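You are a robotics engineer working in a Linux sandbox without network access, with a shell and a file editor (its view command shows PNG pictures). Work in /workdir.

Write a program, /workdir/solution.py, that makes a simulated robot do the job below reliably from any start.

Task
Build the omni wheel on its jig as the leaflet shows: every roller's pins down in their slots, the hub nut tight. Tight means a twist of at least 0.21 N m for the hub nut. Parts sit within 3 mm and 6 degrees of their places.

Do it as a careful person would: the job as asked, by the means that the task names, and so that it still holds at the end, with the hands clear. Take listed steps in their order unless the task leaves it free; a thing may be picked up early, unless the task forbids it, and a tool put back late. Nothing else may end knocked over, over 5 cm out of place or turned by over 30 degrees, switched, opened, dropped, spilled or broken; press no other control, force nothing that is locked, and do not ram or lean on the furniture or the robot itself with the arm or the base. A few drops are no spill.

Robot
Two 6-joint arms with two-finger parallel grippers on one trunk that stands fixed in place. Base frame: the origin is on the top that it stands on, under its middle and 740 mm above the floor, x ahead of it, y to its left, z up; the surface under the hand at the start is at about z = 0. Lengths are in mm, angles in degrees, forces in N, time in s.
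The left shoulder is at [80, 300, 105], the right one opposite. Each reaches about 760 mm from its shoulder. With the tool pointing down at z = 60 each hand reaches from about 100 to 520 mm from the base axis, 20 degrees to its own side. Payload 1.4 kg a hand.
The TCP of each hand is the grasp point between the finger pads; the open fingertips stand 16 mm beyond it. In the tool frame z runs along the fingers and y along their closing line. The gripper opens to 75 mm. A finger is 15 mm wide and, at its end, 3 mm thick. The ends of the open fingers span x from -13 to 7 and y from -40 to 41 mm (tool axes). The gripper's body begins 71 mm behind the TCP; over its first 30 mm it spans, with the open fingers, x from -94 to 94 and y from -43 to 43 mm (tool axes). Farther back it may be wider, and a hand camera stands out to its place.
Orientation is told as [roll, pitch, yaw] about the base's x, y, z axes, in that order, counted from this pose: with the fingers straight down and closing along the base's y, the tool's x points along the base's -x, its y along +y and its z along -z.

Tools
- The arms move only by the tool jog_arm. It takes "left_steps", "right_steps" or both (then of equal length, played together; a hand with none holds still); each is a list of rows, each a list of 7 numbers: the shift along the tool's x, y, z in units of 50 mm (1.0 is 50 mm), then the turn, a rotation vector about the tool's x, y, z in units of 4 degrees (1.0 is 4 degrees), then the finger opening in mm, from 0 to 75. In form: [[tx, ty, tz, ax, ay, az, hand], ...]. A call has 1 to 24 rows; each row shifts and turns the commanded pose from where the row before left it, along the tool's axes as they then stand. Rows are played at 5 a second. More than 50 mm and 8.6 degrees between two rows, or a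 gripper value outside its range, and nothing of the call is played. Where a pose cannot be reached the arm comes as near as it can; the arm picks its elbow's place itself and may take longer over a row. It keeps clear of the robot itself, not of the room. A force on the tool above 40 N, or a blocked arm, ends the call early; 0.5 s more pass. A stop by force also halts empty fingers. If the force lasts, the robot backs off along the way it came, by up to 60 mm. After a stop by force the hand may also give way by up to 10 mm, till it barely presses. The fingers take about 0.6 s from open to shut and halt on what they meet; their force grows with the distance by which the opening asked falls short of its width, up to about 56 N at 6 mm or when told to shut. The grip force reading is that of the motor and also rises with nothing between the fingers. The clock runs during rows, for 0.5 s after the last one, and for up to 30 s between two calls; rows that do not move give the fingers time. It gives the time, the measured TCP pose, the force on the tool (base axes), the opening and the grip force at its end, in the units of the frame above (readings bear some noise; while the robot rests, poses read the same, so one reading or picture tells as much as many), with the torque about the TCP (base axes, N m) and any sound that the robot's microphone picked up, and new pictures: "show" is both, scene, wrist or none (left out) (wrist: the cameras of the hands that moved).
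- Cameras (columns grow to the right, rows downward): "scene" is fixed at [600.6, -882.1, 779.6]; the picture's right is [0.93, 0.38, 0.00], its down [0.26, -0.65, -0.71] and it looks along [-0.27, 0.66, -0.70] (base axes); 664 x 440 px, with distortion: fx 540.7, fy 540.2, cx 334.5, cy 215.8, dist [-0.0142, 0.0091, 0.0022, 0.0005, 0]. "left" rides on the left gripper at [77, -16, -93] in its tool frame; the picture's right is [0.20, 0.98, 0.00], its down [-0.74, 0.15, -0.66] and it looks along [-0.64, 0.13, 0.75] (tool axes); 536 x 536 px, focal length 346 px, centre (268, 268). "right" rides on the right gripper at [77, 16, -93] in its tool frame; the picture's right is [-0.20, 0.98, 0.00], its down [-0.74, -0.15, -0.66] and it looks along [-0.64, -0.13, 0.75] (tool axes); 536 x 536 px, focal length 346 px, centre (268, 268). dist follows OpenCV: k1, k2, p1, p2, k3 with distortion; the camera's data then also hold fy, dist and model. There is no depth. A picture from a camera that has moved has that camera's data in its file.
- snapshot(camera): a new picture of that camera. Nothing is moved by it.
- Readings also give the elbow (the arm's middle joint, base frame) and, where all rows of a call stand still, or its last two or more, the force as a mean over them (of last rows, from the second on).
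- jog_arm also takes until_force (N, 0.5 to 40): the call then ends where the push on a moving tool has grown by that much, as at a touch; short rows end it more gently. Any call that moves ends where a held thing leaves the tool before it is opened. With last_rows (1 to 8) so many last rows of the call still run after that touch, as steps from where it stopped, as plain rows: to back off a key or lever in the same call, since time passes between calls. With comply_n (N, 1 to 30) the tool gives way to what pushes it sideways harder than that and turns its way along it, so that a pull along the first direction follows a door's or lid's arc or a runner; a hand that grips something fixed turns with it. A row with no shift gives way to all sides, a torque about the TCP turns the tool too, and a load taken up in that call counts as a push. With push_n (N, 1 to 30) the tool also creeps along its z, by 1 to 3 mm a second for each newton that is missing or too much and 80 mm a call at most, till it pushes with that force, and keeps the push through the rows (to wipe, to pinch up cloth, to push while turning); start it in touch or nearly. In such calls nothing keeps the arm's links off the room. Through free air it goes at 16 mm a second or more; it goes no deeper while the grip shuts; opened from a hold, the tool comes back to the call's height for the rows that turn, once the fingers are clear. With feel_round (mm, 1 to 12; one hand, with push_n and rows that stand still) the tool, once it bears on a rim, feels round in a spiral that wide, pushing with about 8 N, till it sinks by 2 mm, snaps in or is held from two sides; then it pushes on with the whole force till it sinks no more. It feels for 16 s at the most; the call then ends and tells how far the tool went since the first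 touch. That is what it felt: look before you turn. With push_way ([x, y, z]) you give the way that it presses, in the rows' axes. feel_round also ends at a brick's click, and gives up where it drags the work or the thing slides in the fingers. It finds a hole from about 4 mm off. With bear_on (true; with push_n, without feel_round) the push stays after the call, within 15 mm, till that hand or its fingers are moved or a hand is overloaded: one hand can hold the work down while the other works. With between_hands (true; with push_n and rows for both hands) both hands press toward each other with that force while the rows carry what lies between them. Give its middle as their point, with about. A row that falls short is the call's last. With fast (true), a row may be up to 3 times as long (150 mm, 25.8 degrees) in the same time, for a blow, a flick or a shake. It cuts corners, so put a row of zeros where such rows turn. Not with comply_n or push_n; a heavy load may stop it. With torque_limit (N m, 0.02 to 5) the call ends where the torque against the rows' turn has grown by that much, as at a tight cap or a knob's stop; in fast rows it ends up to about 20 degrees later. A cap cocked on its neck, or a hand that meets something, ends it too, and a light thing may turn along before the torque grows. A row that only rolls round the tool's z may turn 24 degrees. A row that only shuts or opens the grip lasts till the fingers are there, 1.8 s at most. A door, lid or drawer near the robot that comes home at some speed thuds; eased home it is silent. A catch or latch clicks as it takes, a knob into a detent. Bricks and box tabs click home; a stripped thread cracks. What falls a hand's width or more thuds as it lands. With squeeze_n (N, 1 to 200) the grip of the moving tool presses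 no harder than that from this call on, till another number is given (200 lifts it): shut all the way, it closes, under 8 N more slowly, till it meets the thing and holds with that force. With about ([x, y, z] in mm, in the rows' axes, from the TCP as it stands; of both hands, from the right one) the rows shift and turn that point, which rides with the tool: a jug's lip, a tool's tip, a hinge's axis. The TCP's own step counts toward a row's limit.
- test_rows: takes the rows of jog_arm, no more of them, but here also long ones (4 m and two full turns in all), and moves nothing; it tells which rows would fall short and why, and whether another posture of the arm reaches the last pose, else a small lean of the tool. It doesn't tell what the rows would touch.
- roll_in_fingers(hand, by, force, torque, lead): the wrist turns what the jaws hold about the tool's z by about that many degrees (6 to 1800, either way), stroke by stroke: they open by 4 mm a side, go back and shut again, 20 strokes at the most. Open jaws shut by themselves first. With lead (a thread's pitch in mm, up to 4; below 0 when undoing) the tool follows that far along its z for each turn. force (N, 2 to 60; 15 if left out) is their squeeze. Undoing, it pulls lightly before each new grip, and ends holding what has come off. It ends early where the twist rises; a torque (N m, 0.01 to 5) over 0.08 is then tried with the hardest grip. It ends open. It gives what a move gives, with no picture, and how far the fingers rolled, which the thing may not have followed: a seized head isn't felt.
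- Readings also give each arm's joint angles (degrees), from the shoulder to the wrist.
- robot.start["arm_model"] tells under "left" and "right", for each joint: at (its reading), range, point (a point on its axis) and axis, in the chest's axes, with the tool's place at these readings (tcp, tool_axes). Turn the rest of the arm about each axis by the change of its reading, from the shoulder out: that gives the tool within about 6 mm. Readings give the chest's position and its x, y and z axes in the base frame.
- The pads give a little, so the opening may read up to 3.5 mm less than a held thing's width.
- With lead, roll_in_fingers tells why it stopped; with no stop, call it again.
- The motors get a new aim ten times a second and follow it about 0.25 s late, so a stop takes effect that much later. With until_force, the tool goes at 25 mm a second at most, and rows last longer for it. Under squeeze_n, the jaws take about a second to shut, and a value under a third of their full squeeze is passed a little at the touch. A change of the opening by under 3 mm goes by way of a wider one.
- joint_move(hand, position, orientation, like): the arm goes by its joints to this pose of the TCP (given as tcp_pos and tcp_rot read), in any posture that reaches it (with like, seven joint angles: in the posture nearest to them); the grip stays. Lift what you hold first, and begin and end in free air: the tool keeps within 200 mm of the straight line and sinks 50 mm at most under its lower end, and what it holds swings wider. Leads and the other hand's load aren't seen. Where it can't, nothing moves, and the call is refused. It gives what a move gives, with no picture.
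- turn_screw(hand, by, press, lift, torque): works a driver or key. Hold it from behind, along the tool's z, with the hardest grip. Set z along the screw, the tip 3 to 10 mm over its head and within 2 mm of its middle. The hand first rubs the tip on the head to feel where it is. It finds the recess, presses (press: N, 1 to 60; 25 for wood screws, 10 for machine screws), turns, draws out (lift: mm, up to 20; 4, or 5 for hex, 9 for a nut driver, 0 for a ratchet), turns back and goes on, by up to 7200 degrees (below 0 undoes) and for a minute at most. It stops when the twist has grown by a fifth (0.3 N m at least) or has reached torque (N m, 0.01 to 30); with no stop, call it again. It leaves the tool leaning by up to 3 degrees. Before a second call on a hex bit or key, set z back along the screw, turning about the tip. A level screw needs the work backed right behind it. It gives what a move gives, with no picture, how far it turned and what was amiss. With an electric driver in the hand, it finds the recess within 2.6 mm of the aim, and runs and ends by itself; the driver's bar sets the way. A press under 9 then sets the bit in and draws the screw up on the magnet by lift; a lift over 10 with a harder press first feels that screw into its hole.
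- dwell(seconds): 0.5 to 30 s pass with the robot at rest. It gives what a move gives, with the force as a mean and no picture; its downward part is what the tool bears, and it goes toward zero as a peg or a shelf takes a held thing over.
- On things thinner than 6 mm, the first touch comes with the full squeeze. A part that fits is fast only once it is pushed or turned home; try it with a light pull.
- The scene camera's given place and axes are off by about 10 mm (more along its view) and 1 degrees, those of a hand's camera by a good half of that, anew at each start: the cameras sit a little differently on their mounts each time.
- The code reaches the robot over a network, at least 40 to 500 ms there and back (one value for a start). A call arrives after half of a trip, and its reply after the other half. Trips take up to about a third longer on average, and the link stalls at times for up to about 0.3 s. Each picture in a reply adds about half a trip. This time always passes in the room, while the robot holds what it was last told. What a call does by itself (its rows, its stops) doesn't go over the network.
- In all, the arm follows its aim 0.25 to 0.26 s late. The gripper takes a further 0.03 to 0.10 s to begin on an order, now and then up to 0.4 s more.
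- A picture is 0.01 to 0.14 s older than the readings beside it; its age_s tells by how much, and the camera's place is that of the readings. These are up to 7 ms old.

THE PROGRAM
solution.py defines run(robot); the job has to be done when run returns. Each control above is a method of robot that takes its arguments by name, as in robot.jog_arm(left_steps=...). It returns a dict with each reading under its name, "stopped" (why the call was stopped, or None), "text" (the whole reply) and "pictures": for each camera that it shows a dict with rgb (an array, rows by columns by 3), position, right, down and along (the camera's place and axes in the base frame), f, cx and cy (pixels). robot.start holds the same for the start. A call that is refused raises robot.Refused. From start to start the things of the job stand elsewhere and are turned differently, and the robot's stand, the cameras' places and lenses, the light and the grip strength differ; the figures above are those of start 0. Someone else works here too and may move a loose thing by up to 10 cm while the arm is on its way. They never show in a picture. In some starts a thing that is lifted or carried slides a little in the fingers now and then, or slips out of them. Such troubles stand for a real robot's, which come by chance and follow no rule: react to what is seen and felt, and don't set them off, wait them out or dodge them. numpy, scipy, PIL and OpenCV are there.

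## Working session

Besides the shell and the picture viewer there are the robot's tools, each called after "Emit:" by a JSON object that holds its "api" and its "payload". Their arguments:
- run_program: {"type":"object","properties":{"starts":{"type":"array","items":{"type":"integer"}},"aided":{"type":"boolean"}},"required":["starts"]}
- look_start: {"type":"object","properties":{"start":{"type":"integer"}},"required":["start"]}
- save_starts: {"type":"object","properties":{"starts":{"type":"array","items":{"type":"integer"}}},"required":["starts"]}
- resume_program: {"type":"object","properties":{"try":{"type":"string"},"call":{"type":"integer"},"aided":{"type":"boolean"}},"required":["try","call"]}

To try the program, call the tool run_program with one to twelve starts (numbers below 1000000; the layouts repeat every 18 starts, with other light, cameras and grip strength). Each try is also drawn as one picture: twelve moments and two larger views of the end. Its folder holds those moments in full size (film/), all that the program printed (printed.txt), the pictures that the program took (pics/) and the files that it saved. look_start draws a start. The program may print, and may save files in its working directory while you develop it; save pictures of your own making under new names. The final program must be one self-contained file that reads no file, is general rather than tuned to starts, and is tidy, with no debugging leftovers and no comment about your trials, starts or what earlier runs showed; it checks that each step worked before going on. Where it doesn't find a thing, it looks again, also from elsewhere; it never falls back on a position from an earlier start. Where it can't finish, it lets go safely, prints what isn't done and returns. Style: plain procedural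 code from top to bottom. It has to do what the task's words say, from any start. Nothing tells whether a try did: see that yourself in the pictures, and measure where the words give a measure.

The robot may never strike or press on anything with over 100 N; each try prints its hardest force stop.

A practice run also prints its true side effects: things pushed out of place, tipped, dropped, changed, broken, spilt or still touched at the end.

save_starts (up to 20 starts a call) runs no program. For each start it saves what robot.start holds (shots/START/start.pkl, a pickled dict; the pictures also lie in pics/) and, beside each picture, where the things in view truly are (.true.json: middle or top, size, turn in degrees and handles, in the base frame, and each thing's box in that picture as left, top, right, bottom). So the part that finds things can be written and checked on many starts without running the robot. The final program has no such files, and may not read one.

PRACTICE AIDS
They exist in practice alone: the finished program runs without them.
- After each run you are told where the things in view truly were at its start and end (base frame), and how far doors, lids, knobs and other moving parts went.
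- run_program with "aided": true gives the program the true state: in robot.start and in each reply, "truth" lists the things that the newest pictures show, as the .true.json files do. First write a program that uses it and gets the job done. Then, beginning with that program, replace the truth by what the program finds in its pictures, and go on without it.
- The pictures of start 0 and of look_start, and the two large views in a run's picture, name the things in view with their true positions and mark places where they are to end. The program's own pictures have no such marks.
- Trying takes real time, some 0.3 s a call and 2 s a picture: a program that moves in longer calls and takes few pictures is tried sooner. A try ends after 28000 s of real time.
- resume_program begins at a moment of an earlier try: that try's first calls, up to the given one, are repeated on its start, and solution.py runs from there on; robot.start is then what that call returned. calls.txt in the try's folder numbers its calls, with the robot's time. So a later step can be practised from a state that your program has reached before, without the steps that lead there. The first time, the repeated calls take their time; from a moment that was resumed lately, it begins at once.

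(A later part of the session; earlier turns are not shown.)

```bash
cd /workdir; cat src/d_move.py src/f_plan.py
```

```text
# ---------------------------------------------------------------- moving

FRICTION = np.array([0.3, 0.75, 0.55, 0.35, 0.3, 0.3])    # how far each joint trails its aim
SHAKE = (1, -0.85, 0.7, -0.55, 0.4, -0.25, 0.1, 0)
TREMOR = np.array([0, 0, 0, 0.7, 0.7, 0.8])               # a shake of the wrist that frees it from its friction
WRIST, SHOULDER_AND_WRIST = [3, 4, 5], [1, 3, 4, 5]


def read_pose(reply, hand):
    pose = shift(*reply[hand + '_tcp_pos'])
    pose[:3, :3] = Rotation.from_euler('xyz', reply[hand + '_tcp_rot'], degrees=True).as_matrix()
    return pose @ DOWN


def note(reply):
    """Takes over the readings of a reply."""
    for hand in HANDS:
        angles = np.delete(reply[hand + '_joint angles'], 2) - [0, 0, 0, 0, 90, 0]
        angles *= [-1, 1, 1, 1, -1, -1] if hand == 'left' else 1
        ARM[hand]['motors'] = angles + 0.3 * np.clip(np.nan_to_num(posture_for(hand, read_pose(reply, hand)) - angles), -0.2, 0.2)
        ARM[hand]['opening'] = reply[hand + '_opening']
        ARM[hand]['force'], ARM[hand]['torque'] = np.array(reply[hand + '_wrist_force']), np.array(reply[hand + '_torque'])
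    WORLD['time'] = reply['time']  #DBG


def take_aim(reply, hand):
    """After a stop the robot's aim is the pose that it measured."""
    aim = posture_for(hand, read_pose(reply, hand))
    ARM[hand]['aim'] = aim if np.isfinite(aim).all() else ARM[hand]['motors']


def play(robot, hand, aims, opening=None, **options):
    """Plays motor aims, each in one row or as many as it needs. Tells whether all were played."""
    arm = ARM[hand]
    if opening is not None:
        arm['grip'] = float(opening)
    path = [arm['aim']]
    for aim in np.clip(aims, LIMITS[hand][0] + 0.3, LIMITS[hand][1] - 0.3):
        probe = tool_at(hand, np.linspace(path[-1], aim, 7))
        steps = 6 * np.array([to_step(inverse(a) @ b) for a, b in zip(probe, probe[1:])])
        count = max(np.linalg.norm(steps[:, :3], axis=1).max() / 44, np.linalg.norm(steps[:, 3:], axis=1).max() / 7.8,
                    np.abs(aim - path[-1]).max() / 9)
        path += list(np.linspace(path[-1], aim, int(count) + 2)[1:])
    poses = tool_at(hand, np.array(path))
    rows = [(to_step(inverse(a) @ b) / [50, 50, 50, 4, 4, 4]).tolist() + [arm['grip']] for a, b in zip(poses, poses[1:])]
    for first in range(0, len(rows), 24):
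        reply = robot.jog_arm(**{hand + '_steps': rows[first:first + 24]}, **options)
        note(reply)
        if reply['stopped'] or any('out of reach' in key for key in reply):
            log('STOP', reply['stopped'], [k for k in reply if 'reach' in k], ARM[hand]['opening'], ARM[hand]['force'])  #DBG
            take_aim(reply, hand)
            return False
    arm['aim'] = path[-1]
    return True


def glide(robot, hand, corners, opening=None, shake=None, touch=False, **options):
    """Goes through these postures, each joint aimed as far ahead as its friction holds it back.

    Unless the move may end in touch, what it is off by corrects the aim, which wanders over many calls.
    """
    arm = ARM[hand]
    here, aims = arm['motors'], []
    if not corners:
        return False
    for corner in corners:
        goal = corner - arm['offset']
        lead = FRICTION * np.clip((goal - here) / 0.06, -1, 1)
        aims += [here + 0.8 * lead] * (not aims) + [goal + lead]
        here = goal
    if shake is None:
        aims += [aims[-1], aims[-1], here]
    else:
        aims += [np.where(shake > 0, here + shake * k, aims[-1] if i < 2 else here) for i, k in enumerate(SHAKE)]
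    before = arm['motors']  #DBG
    done = play(robot, hand, aims, opening, **options)
    if done and not touch:
        arm['aim'] = arm['aim'] + 0.2 * np.clip(arm['motors'] - here, -0.8, 0.8)
    MOVES.append((hand, before, corners[-2] - arm['offset'] if len(corners) > 1 else before, here, arm['motors'], shake, touch))  #DBG
    return done


def along(hand, poses):
    """Postures for these poses of the tool, as far as the arm gets."""
    postures = posture_for(hand, poses)
    return list(postures[np.logical_and.accumulate(slack(hand, postures) > 0.5)])


def straight(hand, goal, step=12):
    """Postures along the straight line from the tool's pose to the goal."""
    start = tool_now(hand)
    way = to_step(inverse(start) @ goal)
    count = int(max(np.linalg.norm(way[:3]), 3 * np.linalg.norm(way[3:])) / step) + 1
    return along(hand, np.array([start @ from_step(way * (k + 1) / count) for k in range(count)]))


def move(robot, hand, goal, opening=None, **options):
    """Goes straight to a pose. Tells whether it got there."""
    postures = straight(hand, goal)
    return glide(robot, hand, postures, opening, **options) and np.allclose(tool_at(hand, postures[-1]), goal, atol=0.1)


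def solve(hand, target, point, joints, tilt_weight=0.05):
    """The posture, differing in these joints only, that brings a frame on the tool to the target."""
    posture, weights = posture_now(hand), np.array([1, 1, 1, tilt_weight, tilt_weight, 0.6])
    start = posture.copy()
    for _ in range(3):
        trials = np.vstack([posture, posture + 0.05 * np.eye(6)[joints]])
        misses = np.array([to_step(pose) for pose in inverse(target) @ tool_at(hand, trials) @ point]) * weights
        if joints == WRIST:
            misses[:, 2] *= 0.05
        jacobian = (misses[1:] - misses[0]) / 0.05
        posture[joints] -= np.linalg.solve(jacobian @ jacobian.T + 0.01 * np.eye(len(joints)),
                                           jacobian @ misses[0] + 0.01 * (posture - start)[joints])
    return posture


def set_grip(robot, hand, opening, rows=2, **options):
    return play(robot, hand, [ARM[hand]['aim']] * rows, opening, **options)


def travel(robot, hand, goal, opening=None):
    """Goes to a posture by a free path, with the other arm out of the way. Tells whether it got there."""
    other, width = OTHER[hand], max(opening or 0, ARM[hand]['opening'])
    room = min(gap[0, 1:].min() for gap in gaps(hand, goal[None], width, arm_solids(other, posture_now(other)), loaded=True))
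    way = find_way(hand, goal, width) if room > 35 else None
    if way is None:
        park(robot, other, [solid for q in np.linspace(posture_now(hand), goal, 4) for solid in arm_solids(hand, q)])
        way = find_way(hand, goal, width)
    log('travel', hand, goal.round(), 'no way' if way is None else len(way))  #DBG
    ARM[hand]['parked'] = False
    return way is not None and glide(robot, hand, way, opening)


def park(robot, hand, clear_of=(), elsewhere=False):
    """Folds an arm away, clear of these solids, where it hides least of the work from the fixed camera."""
    arm = ARM[hand]
    if arm['parked'] and not clear_of and not elsewhere:
        return
    now, work = posture_now(hand), WORLD['leaflet'] @ shift(0, -200, 0)
    swing, roll = grid(np.arange(-140, 141, 10), (-80, 0, 80))
    postures = np.c_[swing, np.tile([-18, 110, 78, 0], (len(swing), 1)), roll]
    centres, radii = arm_spheres(hand, postures)
    spots = carry(work, at_height(np.stack(grid(np.arange(-400, 401, 80), np.arange(-240, 161, 80)), 1), 10))
    rays = unit(spots - WORLD['camera'])
    misses = np.linalg.norm(np.cross((centres - WORLD['camera'])[:, :, None], rays), axis=-1)
    hides = (misses < radii[:, None] + 25).any(1).sum(1)
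    body, fingers = (gap.min(1) for gap in gaps(hand, postures, 75, obstacles(hand) + list(clear_of), loaded=True))
    crowding = np.maximum(420 - apart(tool_at(hand, postures), work), 0) / 12
    cost = hides + crowding + np.abs(postures - now).sum(1) / 60 + 2 * np.maximum(45 - np.minimum(body, fingers), 0)
    cost += 100 * elsewhere * (np.abs(swing - now[0]) < 35)
    for k in np.argsort(cost)[:8]:
        way = find_way(hand, postures[k], arm['opening'])
        log('park', hand, postures[k], way is not None)  #DBG
        if way is not None and glide(robot, hand, way):
            break
    arm['parked'] = True


# ---------------------------------------------------------------- choosing grips

WIDTH = {'roller': 2 * BARREL, 'middle': 26.0, 'cover': 34.8, 'nut': 2 * NUT_RADIUS}
SQUEEZE = {'roller': 30, 'middle': 35, 'cover': 30, 'nut': 25}
STROKE_OPENING, PINCH_OPENING = 42, 50
AWKWARD = 14              # a cost above which a thing had better be set down on the way and taken anew


def holds(kind):
    """Ways to hold a thing: its poses in the tool's frame, and a cost for each."""
    if kind == 'roller':
        slant = np.arange(-10, 36, 5.0)
        return shift(-1, 0, 10) @ DOWN @ turn(1, slant), np.abs(slant) / 5
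    slant, spin = grid(np.arange(0, 56, 5), np.arange(0, 72, 12) if kind != 'nut' else [0])
    floor = {'middle': MIDDLE_FACE + 1, 'cover': 10.3, 'nut': 3.5}[kind]
    x = 1 + slant / 15
    height = floor + (7 - x) * np.sin(np.radians(slant)) + 5 * np.cos(np.radians(slant))
    return shift(x, 0, 11) @ DOWN @ turn(1, slant) @ shift(0, 0, -height) @ turn(2, spin), slant / 5


def spins(kind):
    """The turns that leave a thing as it is, and a cost for each."""
    if kind == 'roller':
        yaw, roll = grid((0, 180), np.arange(-36, 37, 4))
        return turn(2, yaw) @ turn(0, roll), np.abs(roll) / 6
    yaw = np.arange(0, 360, 12.0 if kind == 'nut' else 72.0)
    return turn(2, yaw), np.zeros(len(yaw))


def grip_costs(hand, kind, place, held, rise, opening, but=None):
    """For each hold and each turn of a thing at a place: the tool's pose and how awkward it is.

    The hand has to get there, to rise from there and to draw back along its fingers.
    """
    turns, turn_cost = spins(kind)
    tools = place @ turns[None] @ inverse(held)[:, None]
    stations = posture_for(hand, np.array([tools, shift(0, 0, rise) @ tools, tools @ shift(0, 0, -28)]))
    room = slack(hand, stations).min(0)
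    ok = room > 2.5
    cost = np.full(room.shape, np.inf)
    if ok.any():
        body, fingers = (gap.min(1) for gap in gaps(hand, stations[0][ok], opening, standing_solids(but)))
        cost[ok] = (2.5 * np.maximum(4 - fingers, 0) ** 2 + 0.1 * np.maximum(16 - body, 0) ** 2 + 0.3 * np.maximum(7 - room[ok], 0) ** 2
                    + np.abs(stations[0][ok, 4]) / 15 + np.where((fingers < 0.3) | (body < 3), np.inf, 0))
    return tools, cost + turn_cost


def take_costs(hand, thing, but=None):
    kind = thing['kind']
    held, hold_cost = holds(kind)
    tools, cost = grip_costs(hand, kind, resting(thing), held, put_rise(kind, thing['pose']), WIDTH[kind] + 11, but or thing)
    return tools, cost + hold_cost[:, None]


def resting(thing):
    """A loose thing's pose with the errors of tilt and height taken out, if it lies flat."""
    pose = thing['pose']
    if thing['kind'] != 'roller':
        return level(pose, 0) if lean(pose) < 7 and abs(pose[2, 3]) < 12 else pose
    if pose[2, 3] < 28 and abs(pose[2, 0]) < 0.13:
        return level(pose, IN_HOLDER if any(apart(c, pose) < 10 for c in WORLD['cradles']) else BARREL)
    return upright(pose, np.array([0, 0, 1.0]))


def upright(pose, up):
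    """A roller's pose turned about its axis so that its z is as near this direction as can be."""
    out = pose.copy()
    out[:3, 1] = unit(np.cross(up, pose[:3, 0]))
    out[:3, 2] = np.cross(pose[:3, 0], out[:3, 1])
    return out


def put_rise(kind, place):
    """How far straight above a place a thing is free to be carried."""
    return SHAFT_TOP + 6 - place[2, 3] if kind != 'roller' and on_wheel(place) else 22


def put_costs(hand, kind, place, held, but=None):
    return grip_costs(hand, kind, place, held, put_rise(kind, place), WIDTH[kind] + 6, but)


def transfer_costs(things, places, but=None):
    """How awkward it is to bring each thing to each place, with each hand and hold."""
    kind = things[0]['kind']
    held = holds(kind)[0]
    costs = np.full((len(things), len(places), len(HANDS), len(held)), np.inf)
    for side, hand in enumerate(HANDS):
        takes = np.array([take_costs(hand, thing)[1].min(1) + 8 * thing['failed'] for thing in things])
        if np.isfinite(takes).any():
            puts = np.array([put_costs(hand, kind, place, held, but)[1].min(1) for place in places])
            costs[:, :, side] = takes[:, None] + puts + ARM[hand]['parked'] + 2 * (not ARM[hand]['calibrated'])
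    return costs


def bare_spots(view, kind):
    """Places where the fixed camera shows bare bench, with room to set down a thing of this kind."""
    radius = RIM if kind in ('middle', 'cover') else 25
    points = at_height(np.stack(grid(np.arange(40, 561, 45), np.arange(-640, 641, 45)), 1), 0)
    reach = np.min([np.linalg.norm(points[:, :2] - BASE[hand], axis=1) for hand in HANDS], 0)
    room = distances(points[:, None] + [0, 0, 10], np.array([radius]), standing_solids())[:, 1:].min(1)
    spots = []
    for point in points[(reach > 170) & (reach < 470) & (room > 22)]:
        patch = at_height(np.vstack([ring(radius + 25, 16), ring(radius / 2, 6)]) + point[:2], 0)
        if (in_sight(view, patch) * sample(view['bench'], project(view, patch))[0]).min() > 0.4:
            spots.append(shift(*point))
    spots = sorted(spots, key=lambda spot: apart(spot, WORLD['wheel']))[:36]
    if kind == 'roller':
        return [spot @ shift(0, 0, BARREL) @ turn(2, yaw) for spot in spots[:24] for yaw in (0, 60, 120)]
    return spots


def hooks(hand, thing):
    """Poses of the tool that get hold of a thing too far to take, their headings, and a cost for each.

    A plate is pinched by the head of a spoke; behind anything else go the shut fingertips.
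    """
    kind, pose = thing['kind'], resting(thing)
    if kind in ('middle', 'cover'):
        yaw, skew, slant = grid(np.arange(0, 360, 72), (-14, -7, 0, 7, 14), np.arange(24, 56, 2))
        head = pose @ turn(2, yaw) @ shift(-55.5, 0, 13 if kind == 'middle' else 2) @ turn(2, skew)
        tools = head @ shift(3, 0, 0) @ turn(1, -slant) @ DOWN @ shift(-7, 0, -FINGERTIP)
        return tools, heading(pose) + yaw + skew, slant + np.abs(skew) / 3
    yaw, roll, slant, beyond = grid(np.arange(-30, 31, 10), (-85, 85), np.arange(39, 64, 3), np.arange(20, 33, 4))
    ahead = shift(*pose[:2, 3], 0) @ turn(2, azimuth(hand, pose[:3, 3]) + yaw)
    tools = ahead @ shift(beyond, 0, 8) @ turn(1, -slant) @ DOWN @ turn(2, roll) @ shift(4, 0, -FINGERTIP)
    return tools, azimuth(hand, pose[:3, 3]) + yaw, slant - 2 * beyond + np.abs(yaw) / 5


def plan_pull(thing):
    """The hand, the tool's pose and the shift with which a far thing is drawn nearer, or None."""
    solids, plans, is_plate = standing_solids(thing), [], thing['kind'] in ('middle', 'cover')
    for hand in HANDS:
        tools, headings, cost = hooks(hand, thing)
        for aside, length in zip(*grid(np.array([0, -12, 12]) * (1 + is_plate), (100, 70))):
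            pulls, afterwards = shift(*-length * turn(2, headings + aside)[:, :3, 0].T), {}
            stations = posture_for(hand, np.array([tools, pulls @ tools, shift(0, 0, 14) @ tools]))
            for k in np.flatnonzero(slack(hand, stations).min(0) > 3):
                track = at_height(thing['pose'][:2, 3] + np.outer((0.5, 1), pulls[k, :2, 3]), 8)
                clear = distances(track[None], np.full(2, RIM if is_plate else 22), solids)[0, 1:].min()
                body, fingers = gaps(hand, stations[:2, k], PINCH_OPENING * is_plate, solids)
                room = min(body[:, 0].min(), body[:, 1:].min(), fingers[:, 1:].min(), clear)
                if room > 0:
                    if headings[k] not in afterwards:
                        afterwards[headings[k]] = min(take_costs(hand, dict(thing, pose=pulls[k] @ thing['pose']), thing)[1].min(), 40)
                    total = cost[k] + abs(aside) / 3 + afterwards[headings[k]] + 0.1 * max(18 - room, 0) ** 2
                    plans.append((total, hand, tools[k], pulls[k]))
    log('pulls', len(plans), min([p[0] for p in plans] + [999]))  #DBG
    return min(plans, key=lambda plan: plan[0])[1:] if plans else None


def plan_strokes(nut):
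    """The hand and the hold that turn the nut best, the yaw at which a stroke begins and how far it goes."""
    held, hold_cost = holds('nut')
    plans = []
    for hand in HANDS:
        costs = grip_costs(hand, 'nut', WORLD['wheel'] @ PLACES['nut'], held, THREAD_START + 4, STROKE_OPENING, nut)[1]
        for hold, extra, cost in zip(held, hold_cost, costs):
            easy, step = np.tile(cost[::-1] < 12, 2), 360 / len(cost)
            runs = [np.argmin(np.r_[easy[k:k + len(cost)], False]) for k in range(len(cost))]
            span = min(step * (max(runs) - 1), 192)
            first = 360 - step * (np.argmax(runs) + 1 + (max(runs) - 1 - span / step) // 2)
            plans.append((span - 8 * extra + 30 * (hand == WORLD['seen by']), hand, hold, first, span))
    return max(plans, key=lambda plan: plan[0])[1:]
```

```bash
cd /workdir; cat src/g_job.py
```

```text
# ---------------------------------------------------------------- taking and putting

def see_loose(view, thing):
    """Measures a loose thing that the hand has come to. Tells whether it is about where it was."""
    before = thing['pose']
    if thing['kind'] == 'roller':
        pose, share = fit_roller(view, before, [8, 8, 6, 0.1, 4, 10], (20, 12, 8, 5, 3))
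        sketch(view, pose, roller_outline(view), f'r{share:.2f}')  #DBG
        pose = pose if share > 0.7 else None
    else:
        pose = fit_shape(view, thing['kind'], before)
    if pose is None:
        thing['sure'] = False
        scan(view, (thing['kind'],))
        return False
    thing['pose'] = pose
    return apart(pose, before) < 16 and abs(heading(inverse(before) @ pose)) < 12


def holding(hand):
    return ARM[hand]['held'] is not None and ARM[hand]['opening'] > min(WIDTH[ARM[hand]['held']['kind']] - 7, 15)


def see_held(view, bare=True):
    """Measures how the hand holds its load. Tells whether it could."""
    held = ARM[view['hand']]['held']
    guess = view['tool'] @ held['pose']
    if held['kind'] == 'roller':
        pose, share = fit_roller(view, guess, [2, 1, 2, 0.1, 2, 2], (), bare)
        if share < 0.85:
            fits = [fit_roller(view, guess @ turn(1, pitch), [4, 1.5, 4, 0.1, 6, 2], (14, 9, 5, 3), bare) for pitch in (0, 15, -15)]
            pose, share = max([(pose, share + 0.05)] + fits, key=lambda f: f[1])
        sketch(view, pose, roller_outline(view, bare), f'held {share:.2f}')  #DBG
        pose = upright(pose, -view['tool'][:3, 2]) if share > 0.6 else None
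    else:
        pose = fit_shape(view, held['kind'], guess)
    if pose is not None:
        held['pose'] = inverse(view['tool']) @ pose
    return pose is not None


def settle_on(robot, hand, target, point, tolerance, rounds=3):
    """Trims the posture, by the readings, until a frame on the tool is at the target."""
    for _ in range(rounds):
        miss = to_step(inverse(target) @ tool_now(hand) @ point)
        if np.hypot(*miss[:2]) < tolerance and abs(miss[2]) < 1.6 * tolerance and abs(miss[5]) < 2 * tolerance:
            return
        glide(robot, hand, [solve(hand, target, point, SHOULDER_AND_WRIST if abs(miss[2]) > tolerance else WRIST)])


def let_go(robot, hand, loose=True):
    """Opens the fingers and draws back along them. What they held is then to be looked for there."""
    held = ARM[hand]['held']
    if loose:
        pose = level(tool_now(hand) @ held['pose'], BARREL * (held['kind'] == 'roller'))
        WORLD['loose'].append({'kind': held['kind'], 'pose': pose, 'sure': False, 'failed': 0})
    set_grip(robot, hand, max(WIDTH[held['kind']], ARM[hand]['opening']) + 7, 3)
    ARM[hand]['held'] = None
    move(robot, hand, tool_now(hand) @ shift(0, 0, -28))


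def approach(robot, hand, thing, tool, opening, over=0):
    """Brings the tool to a pose at a thing, or so far over it, looking on the way. Gives that pose anew, or None."""
    grip = inverse(resting(thing)) @ tool
    hovers = posture_for(hand, shift(0, 0, over) @ tool @ shift(0, 0, -np.arange(44, 27, -4)))
    thing['failed'] += 1
    if not travel(robot, hand, hovers[np.argmax(slack(hand, hovers) > 2)], opening):
        return None
    for back in (20, 0):
        if not see_loose(look(robot, hand), thing):
            log('take: not where it was')  #DBG
            return None
        place = thing['pose'] if lean(thing['pose']) > 7 else level(thing['pose'], thing['pose'][2, 3])
        log('take', thing['kind'], to_step(inverse(place @ grip) @ tool_now(hand)), 'at', place[:3, 3], thing['pose'][2, :3])  #DBG
        move(robot, hand, shift(0, 0, over) @ place @ grip @ shift(0, 0, -back))
    goal = shift(0, 0, over) @ place @ grip
    pinch = shift(*(goal @ [0, 0, 11, 1])[:3])
    settle_on(robot, hand, pinch, inverse(goal) @ pinch, 0.9 + over / 10)
    log('take settled', to_step(inverse(pinch) @ tool_now(hand) @ inverse(goal) @ pinch), posture_now(hand))  #DBG
    return place @ grip


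def take(robot, hand, thing, hold):
    """Picks a thing up. Tells whether the hand now holds it."""
    kind, arm = thing['kind'], ARM[hand]
    held = holds(kind)[0][hold]
    tools, cost = (a[hold] for a in take_costs(hand, thing))
    if not np.isfinite(cost.min()):
        return False
    goal = approach(robot, hand, thing, tools[cost.argmin()], WIDTH[kind] + (11 if kind == 'roller' else 16))
    if goal is None:
        return False
    set_grip(robot, hand, 0, squeeze_n=SQUEEZE[kind])
    WORLD['loose'] = [t for t in WORLD['loose'] if t is not thing]
    arm['held'] = {'kind': kind, 'pose': held}
    if holding(hand):
        move(robot, hand, shift(0, 0, put_rise(kind, thing['pose'])) @ tool_now(hand))
    if holding(hand) and see_held(look(robot, hand)):
        log('held', arm['opening'], to_step(inverse(held) @ arm['held']['pose']))  #DBG
        return True
    log('take: not held', arm['opening'])  #DBG
    if holding(hand):
        move(robot, hand, goal, touch=True)
    let_go(robot, hand)
    return False


def draw_nearer(robot, thing):
    """Slides a thing that is too far to take towards an arm."""
    plan, pinched = plan_pull(thing), thing['kind'] in ('middle', 'cover')
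    if plan is None:
        raise RuntimeError(f"the {NAMES[thing['kind']]} is out of reach")
    hand, tool, pull = plan
    prepare(robot, hand)
    goal = approach(robot, hand, thing, tool, PINCH_OPENING if pinched else 1, 0 if pinched else 14)
    if goal is None:
        return
    if pinched:
        set_grip(robot, hand, 0, squeeze_n=20)
    else:
        goal = shift(0, 0, -3) @ goal
        move(robot, hand, goal, touch=True)
    look(robot, hand)  #DBG
    glide(robot, hand, along(hand, shift(*np.outer(pull[:3, 3], np.linspace(0.1, 1, 16))) @ goal), touch=True)
    look(robot, hand)  #DBG
    log('pulled', to_step(inverse(pull @ goal) @ tool_now(hand)), ARM[hand]['opening'], ARM[hand]['force'])  #DBG
    if pinched:
        set_grip(robot, hand, PINCH_OPENING, 3)
    move(robot, hand, shift(0, 0, 30) @ tool_now(hand))
    thing.update(pose=pull @ thing['pose'], sure=False, failed=0)


def carry_over(robot, hand, place):
    """Carries the load to above a place. Gives the turn with which it will go there, or None."""
    held = ARM[hand]['held']
    tools, cost = (a[0] for a in put_costs(hand, held['kind'], place, held['pose'][None]))
    for k in np.argsort(cost)[:3]:
        above = shift(0, 0, put_rise(held['kind'], place)) @ tools[k]
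        if np.isfinite(cost[k]) and holding(hand) and travel(robot, hand, posture_for(hand, above)) and holding(hand):
            return spins(held['kind'])[0][k]
    return None


def set_down(robot, hand, places):
    """Lays the load on the bench, at the first of these places that the hand can bring it to."""
    held = ARM[hand]['held']
    for place in places:
        spin = carry_over(robot, hand, place) if holding(hand) else None
        if spin is not None:
            see_held(look(robot, hand))
            move(robot, hand, shift(0, 0, -2.5) @ place @ spin @ inverse(held['pose']), touch=True)
            break
    let_go(robot, hand)


def put_aside(robot, hand):
    """Lays a load that could not be mounted on the bench, to be taken anew."""
    held, places = ARM[hand]['held'], []
    log('PUT ASIDE', holding(hand))  #DBG
    if holding(hand):
        move(robot, hand, shift(0, 0, max(put_rise(held['kind'], tool_now(hand) @ held['pose']), 10)) @ tool_now(hand))
        places = bare_spots(survey(robot, ()), held['kind'])
        places.sort(key=lambda place: put_costs(hand, held['kind'], place, held['pose'][None])[1].min())
    set_down(robot, hand, places)


def fetch(robot, kind, slots, later=()):
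    """Takes a thing that suits one of the slots, leaving those that the later slots need.

    Gives the hand and the slot's index, or None if it has to be tried again.
    """
    things = find_loose(robot, kind)
    things = [thing for thing in things if on_wheel(thing['pose'])] or things
    costs = transfer_costs(things, [WORLD['wheel'] @ slot for slot in [*slots, *later]], things[0] if len(things) == 1 else None)
    best = costs.min((2, 3))
    pairs = zip(*linear_sum_assignment(np.minimum(best, 200) - 1000 * (np.arange(best.shape[1]) < len(slots))))
    row, index = min((pair for pair in pairs if pair[1] < len(slots)), key=lambda pair: best[pair])
    thing, costs, spots = things[row], costs[row, index] - 8 * things[row]['failed'], None
    log('PLAN', kind, costs.min(), thing['pose'][:3, 3], index)  #DBG
    easiest = min(take_costs(hand, thing)[1].min() for hand in HANDS)
    if easiest > AWKWARD * 2 and min(np.linalg.norm(thing['pose'][:2, 3] - BASE[hand]) for hand in HANDS) > 600:
        return draw_nearer(robot, thing)
    if costs.min() > AWKWARD:
        places = bare_spots(survey(robot, ()), kind)
        if places:
            first = transfer_costs([dict(thing, failed=0)], places, thing)[0]
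            second = transfer_costs([dict(thing, pose=place, failed=0) for place in places], [WORLD['wheel'] @ slots[index]], thing)[:, 0]
            total = first.min((1, 2)) + second.min((1, 2))
            log('RELAY', total.min(), places[total.argmin()][:3, 3])  #DBG
            if total.min() < costs.min() - 4:
                costs, spots = first[total.argmin()], [places[k] for k in np.argsort(total)]
    if not np.isfinite(costs.min()):
        raise RuntimeError(f'there is no way to take the {NAMES[kind]}')
    side, hold = np.unravel_index(costs.argmin(), costs.shape)
    hand = HANDS[side]
    prepare(robot, hand)
    if not take(robot, hand, thing, hold):
        return None
    if spots is not None:
        return set_down(robot, hand, spots)
    return hand, index


# ---------------------------------------------------------------- mounting

NUDGES = np.array([[0, 0], [0.7, 0], [-0.7, 0], [0, 0.7], [0, -0.7], [1.3, 0], [-1.3, 0]])


def measure(robot, hand, slot, bare=True):
    """Looks at the load and the wheel. Gives the load's target, its frame on the tool and how far it is off."""
    view, held = look(robot, hand), ARM[hand]['held']
    seen = see_held(view, bare)
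    load = view['tool'] @ held['pose']
    if held['kind'] in ('roller', 'nut') or load[2, 3] > slot[2, 3] + 22:     # lower down a plate hides the wheel
        see_wheel(view, [(held['kind'], load)] * (held['kind'] != 'roller'))
    target = WORLD['last seen'] @ slot
    if held['kind'] == 'roller':
        load = upright(load, target[:3, 2])
    miss = to_step(inverse(target) @ load)
    log('   miss', miss, 'held', seen, to_step(held['pose'])[:3], 'wheel', to_step(WORLD['last seen']), ARM[hand]['force'], ARM[hand]['opening'])  #DBG
    return target, inverse(view['tool']) @ load, miss


def line_up(robot, hand, slot, height, tolerance):
    """Brings the load to this height right above its slot. Gives the last measurement, or None."""
    for tries_left in range(6, -1, -1):
        if not holding(hand):
            return None
        target, point, miss = measure(robot, hand, slot)
        goal = target @ shift(0, 0, height)
        if WORLD['seen by'] != hand:
            return None
        if not tries_left:
            break
        if abs(miss[2] - height) > 5 or np.hypot(*miss[:2]) > 6 or np.hypot(*miss[3:5]) > 2.5:
            move(robot, hand, goal @ inverse(point))
        elif abs(miss[2] - height) > 2:
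            glide(robot, hand, [solve(hand, goal, point, SHOULDER_AND_WRIST)], shake=TREMOR)
        elif np.hypot(*miss[:2]) > tolerance or abs(miss[5]) > 2 * tolerance:
            glide(robot, hand, [solve(hand, goal, point, WRIST)], shake=TREMOR)
        else:
            break
    return (target, point, miss) if np.hypot(*miss[:2]) < 3 else None


def sink(robot, hand, slot, sight, height):
    """Lowers the load to this height. Gives the last measurement, or None if it caught on the way."""
    for wiggle in (1, 1.5, 2)[:2 if height else 3]:
        target, point, miss = sight
        goal = target @ shift(0, 0, height - wiggle + (height > 0))
        way = straight(hand, goal @ inverse(point), 6) if miss[2] - height > 12 else [solve(hand, goal, point, SHOULDER_AND_WRIST)]
        glide(robot, hand, way, shake=TREMOR * wiggle, touch=True)
        log('  sink', height, wiggle)  #DBG
        if not holding(hand):
            break
        sight = measure(robot, hand, slot, bare=False)
        if sight[2][2] < height + 2.2:
            return sight
    return None


def descent(kind, slot):
    """The stages of a load's way down: height and tolerance for lining up, the heights to sink to, the nudges."""
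    if kind == 'roller':
        return [(15.5, 0.5, (7, 0), shift(NUDGES[:, 0], 0.6 * NUDGES[:, 1], 0))]
    over_shaft = SHAFT_TOP + 4 - slot[2, 3]
    if kind == 'nut':
        return [(over_shaft, 0.4, (14, THREAD_START), shift(*0.7 * NUDGES.T, 0))]
    onto_shaft = (over_shaft - 14, over_shaft - 28) if kind == 'middle' else (over_shaft - 14,)
    return [(over_shaft, 0.8, onto_shaft, shift(*NUDGES.T, 0)), (11, 0.6, (0,), turn(2, NUDGES[:, 0] + NUDGES[:, 1] / 2))]


def mount(robot, hand, slot):
    """Lowers the load onto its place on the wheel and lets go. What does not go down is laid aside."""
    kind = ARM[hand]['held']['kind']
    spin = carry_over(robot, hand, WORLD['wheel'] @ slot)
    if spin is None:
        return put_aside(robot, hand)
    slot, WORLD['seen by'] = slot @ turn(2, heading(spin)), None
    for clear, tolerance, heights, nudges in descent(kind, slot):
        for nudge in nudges:
            log(' line up', clear, to_step(nudge))  #DBG
            sight = line_up(robot, hand, slot @ nudge, clear, tolerance)
            for height in heights:
                sight = sight and sink(robot, hand, slot @ nudge if height else slot, sight, height)
            if sight or not holding(hand) or WORLD['seen by'] is None:
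                break
        if not sight:
            return put_aside(robot, hand)
    let_go(robot, hand, loose=False)
    return True


def fill_layer(robot, layer):
    """Lays rollers into the five pairs of slots, until a look at the whole wheel shows all of them down."""
    for _ in range(24):
        empty = [k for k in range(5) if (layer, k) not in WORLD['seated']]
        strays = [t for t in WORLD['loose'] if t['kind'] == 'roller' and t['sure'] and on_wheel(t['pose']) and t['pose'][2, 3] > JIG_TOP]
        if not empty and not strays:
            return
        checkpoint(robot, f'roller{layer}{5 - len(empty)}')  #DBG
        fetched = fetch(robot, 'roller', [seat(layer, k) for k in empty or [0]], [seat(1, k) for k in range(5 - 5 * layer)])
        if fetched and not empty:
            put_aside(robot, fetched[0])
        elif fetched:
            hand, k = fetched[0], empty[fetched[1]]
            view = mount(robot, hand, seat(layer, k)) and look(robot, hand)
            seated = view and see_wheel(view) is not None and roller_is_seated(view, seat(layer, k))
            if seated:
                WORLD['seated'].append((layer, k))
            if not seated or len(empty) == 1:
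                check_rollers(robot)
    raise RuntimeError('the rollers do not go down into their slots')


def add_part(robot, kind):
    """Sets a plate or the nut onto the shaft. Tells whether it is in its place."""
    for _ in range(8):
        checkpoint(robot, kind)  #DBG
        fetched = fetch(robot, kind, [PLACES[kind]])
        if fetched:
            mount(robot, fetched[0], PLACES[kind])
            if check_part(robot, fetched[0], kind):
                WORLD['loose'] = [thing for thing in WORLD['loose'] if thing['kind'] != kind]
                return True
            if not any(thing['kind'] == kind and thing['sure'] for thing in WORLD['loose']):
                break
    return False


# ---------------------------------------------------------------- the nut

TWIST = 0.33              # N m to be read at rest: well over the 0.21 asked for, as the reading bears friction


def nut_height(robot, hand, guess):
    """How far above the cover the nut sits on the shaft, or None."""
    view = look(robot, hand)
    place = PLACES['nut'] @ shift(0, 0, guess)
    wheel = see_wheel(view, [('nut', WORLD['last seen'] @ place)])
    pose = None if wheel is None else fit_shape(view, 'nut', wheel @ place)
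    log('nut', true('hub nut'), None if wheel is None else to_step(wheel))  #DBG
    return (inverse(wheel @ PLACES['nut']) @ pose)[2, 3] if is_in_place('nut', pose) else None


def twist(hand, nut):
    """The torque, in N m, with which the hand turns the nut clockwise."""
    lever = (tool_now(hand) - nut)[:3, 3] / 1000
    return (ARM[hand]['torque'] + np.cross(lever, ARM[hand]['force']))[2]


def pull_tight(robot, hand, nut, hold):
    """Turns the gripped nut on in small steps. Gives the greatest twist that was read."""
    most = 0
    for angle in range(4, 41, 4):
        if not glide(robot, hand, along(hand, nut @ shift(0, 0, -1.5) @ turn(2, [-angle]) @ inverse(hold)), touch=True):
            break
        most = max(most, twist(hand, nut))
        log('  twist', angle, twist(hand, nut), heading(inverse(nut) @ tool_now(hand) @ hold), ARM[hand]['opening'])  #DBG
        if most > TWIST or (angle >= 12 and most < 0.09):
            break
    return most


def tighten_nut(robot):
    """Runs the nut down stroke by stroke and pulls it tight. Gives the twist that was read."""
    checkpoint(robot, 'tighten')  #DBG
    thing = {'kind': 'nut', 'pose': WORLD['wheel'] @ PLACES['nut'] @ shift(0, 0, THREAD_START), 'sure': True, 'failed': 0}
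    WORLD['loose'].append(thing)
    hand, hold, first, span = plan_strokes(thing)
    log('strokes', hand, to_step(hold), first, span)  #DBG
    prepare(robot, hand)
    slot, angles = PLACES['nut'] @ turn(2, first), np.linspace(0, span, int(span / 7.5) + 2)
    strokes = along(hand, WORLD['wheel'] @ slot @ turn(2, -angles) @ inverse(hold))
    park(robot, OTHER[hand], [solid for posture in strokes[::4] for solid in arm_solids(hand, posture)])
    hover = WORLD['wheel'] @ slot @ shift(0, 0, THREAD_START) @ inverse(hold) @ shift(0, 0, -28)
    if span < 24 or not travel(robot, hand, posture_for(hand, hover), STROKE_OPENING):
        raise RuntimeError('there is no room to turn the nut')
    height, press, drift, snug, unseen = THREAD_START, 1.5, None, False, 0
    for _ in range(int(3600 / span) + 12):
        seen = nut_height(robot, hand, height)
        unseen = unseen + 1 if seen is None else 0
        if unseen > 3:
            break
        if seen is not None:
            press, height = (min(press + 0.5, 4) if seen > height - 0.15 and seen > 2 else 1.5), seen
        wheel = WORLD['last seen']
        nut = level(wheel @ slot, (wheel @ slot)[2, 3] + height)
        if np.linalg.norm((tool_now(hand) @ hold - nut)[:3, 3]) > 6:
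            move(robot, hand, nut @ inverse(hold))
        settle_on(robot, hand, nut, hold, 1.2, 2)
        set_grip(robot, hand, 0, squeeze_n=200 if snug else 35)
        log('regrip', to_step(inverse(nut) @ tool_now(hand) @ hold), ARM[hand]['opening'])  #DBG
        ARM[hand]['held'] = {'kind': 'nut', 'pose': hold}
        poses = shift(*np.outer(np.zeros(3) if drift is None else drift, angles / span)) @ nut @ turn(2, -angles) @ inverse(hold)
        gripped = 25 < ARM[hand]['opening'] < 32
        if gripped and snug:
            reached = pull_tight(robot, hand, nut, hold)
            if reached > TWIST and height < 1.5:
                let_go(robot, hand, loose=False)
                return reached
            if reached > TWIST:     # it binds before it is down: ease it back
                glide(robot, hand, along(hand, nut @ turn(2, [0, 6, 12]) @ inverse(hold)), touch=True)
            snug = reached > 0.12
        elif gripped:
            snug = not glide(robot, hand, along(hand, shift(0, 0, -press) @ poses[1:]), touch=True, torque_limit=0.15)
            log('turned', snug, twist(hand, nut), ARM[hand]['opening'], to_step(inverse(nut) @ tool_now(hand) @ hold))  #DBG
            snug = snug or twist(hand, nut) > 0.15
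        set_grip(robot, hand, STROKE_OPENING, 3)
        ARM[hand]['held'] = None
        step = np.abs((poses - tool_now(hand))[:, :3, :3]).sum((1, 2)).argmin()
        if drift is None and step == len(poses) - 1 and nut_height(robot, hand, height) is not None:
            drift = ((WORLD['last seen'] - wheel) @ [0, 0, JIG_TOP, 1])[:3]
        glide(robot, hand, along(hand, poses[max(step - 1, 0)::-1]))
    move(robot, hand, tool_now(hand) @ shift(0, 0, -28))
    raise RuntimeError('the nut does not get tight')


# ---------------------------------------------------------------- the job

def set_up(robot):
    """Reads the start, finds each hand's camera on its mount and the leaflet, and lifts the hands."""
    start, scene = robot.start, robot.start['pictures']['scene']
    WORLD.update({'leaflet': None, 'wheel': None, 'seen by': None, 'stage': 'hub', 'seated': [], 'loose': [], 'cradles': [],
                  'edges': {}, 'gain': colour_gain(scene), 'scene_fix': np.eye(4), 'camera': np.array(scene['position'], float)})
    for hand in HANDS:
        ARM[hand] = {'offset': np.zeros(6), 'grip': 75.0, 'held': None, 'parked': False, 'calibrated': False}
    note(start)
    for hand in HANDS:
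        picture, arm = start['pictures'][hand], ARM[hand]
        arm['gain'] = colour_gain(picture)
        arm['eye'], _ = find_eye(make_view(picture, arm['gain'], camera_pose(picture)), read_pose(start, hand), arm['opening'])
        take_aim(start, hand)
    WORLD['leaflet'] = find_leaflet(scene_view(scene))[1]
    for hand in HANDS:
        glide(robot, hand, [raised(hand, posture_now(hand), 175)])


def add_layer(robot, layer, plate):
    """Five rollers and the plate over them. If the plate does not go down, the rollers are checked again."""
    for _ in range(4):
        fill_layer(robot, layer)
        if add_part(robot, plate):
            WORLD['stage'] = plate
            return
        check_rollers(robot)
    raise RuntimeError(f'the {NAMES[plate]} does not go down')


def build(robot):
    set_up(robot)
    find_wheel(robot)
    add_layer(robot, 0, 'middle')
    add_layer(robot, 1, 'cover')
    if not any(add_part(robot, 'nut') for _ in range(4)):
        raise RuntimeError('the nut does not go onto the shaft')
    return tighten_nut(robot)


def run(robot):
    try:
        print(f'The wheel is built; the nut took a twist of {build(robot):.2f} N m.')
    except Exception as trouble:
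        import traceback; log('TROUBLE', traceback.format_exc())  #DBG
        plates = {'hub': 'both plates', 'middle': 'the cover plate', 'cover': 'no plate'}[WORLD.get('stage', 'hub')]
        print(f"Not finished: {trouble}. Still to mount: {10 - len(WORLD.get('seated', []))} rollers and {plates}; the nut is not tight.")
    for hand in HANDS:
        if ARM[hand]['held'] is not None and any(thing['kind'] == 'nut' and on_wheel(thing['pose']) for thing in WORLD['loose']):
            let_go(robot, hand)
        elif ARM[hand]['held'] is not None:
            put_aside(robot, hand)
        park(robot, hand)
```

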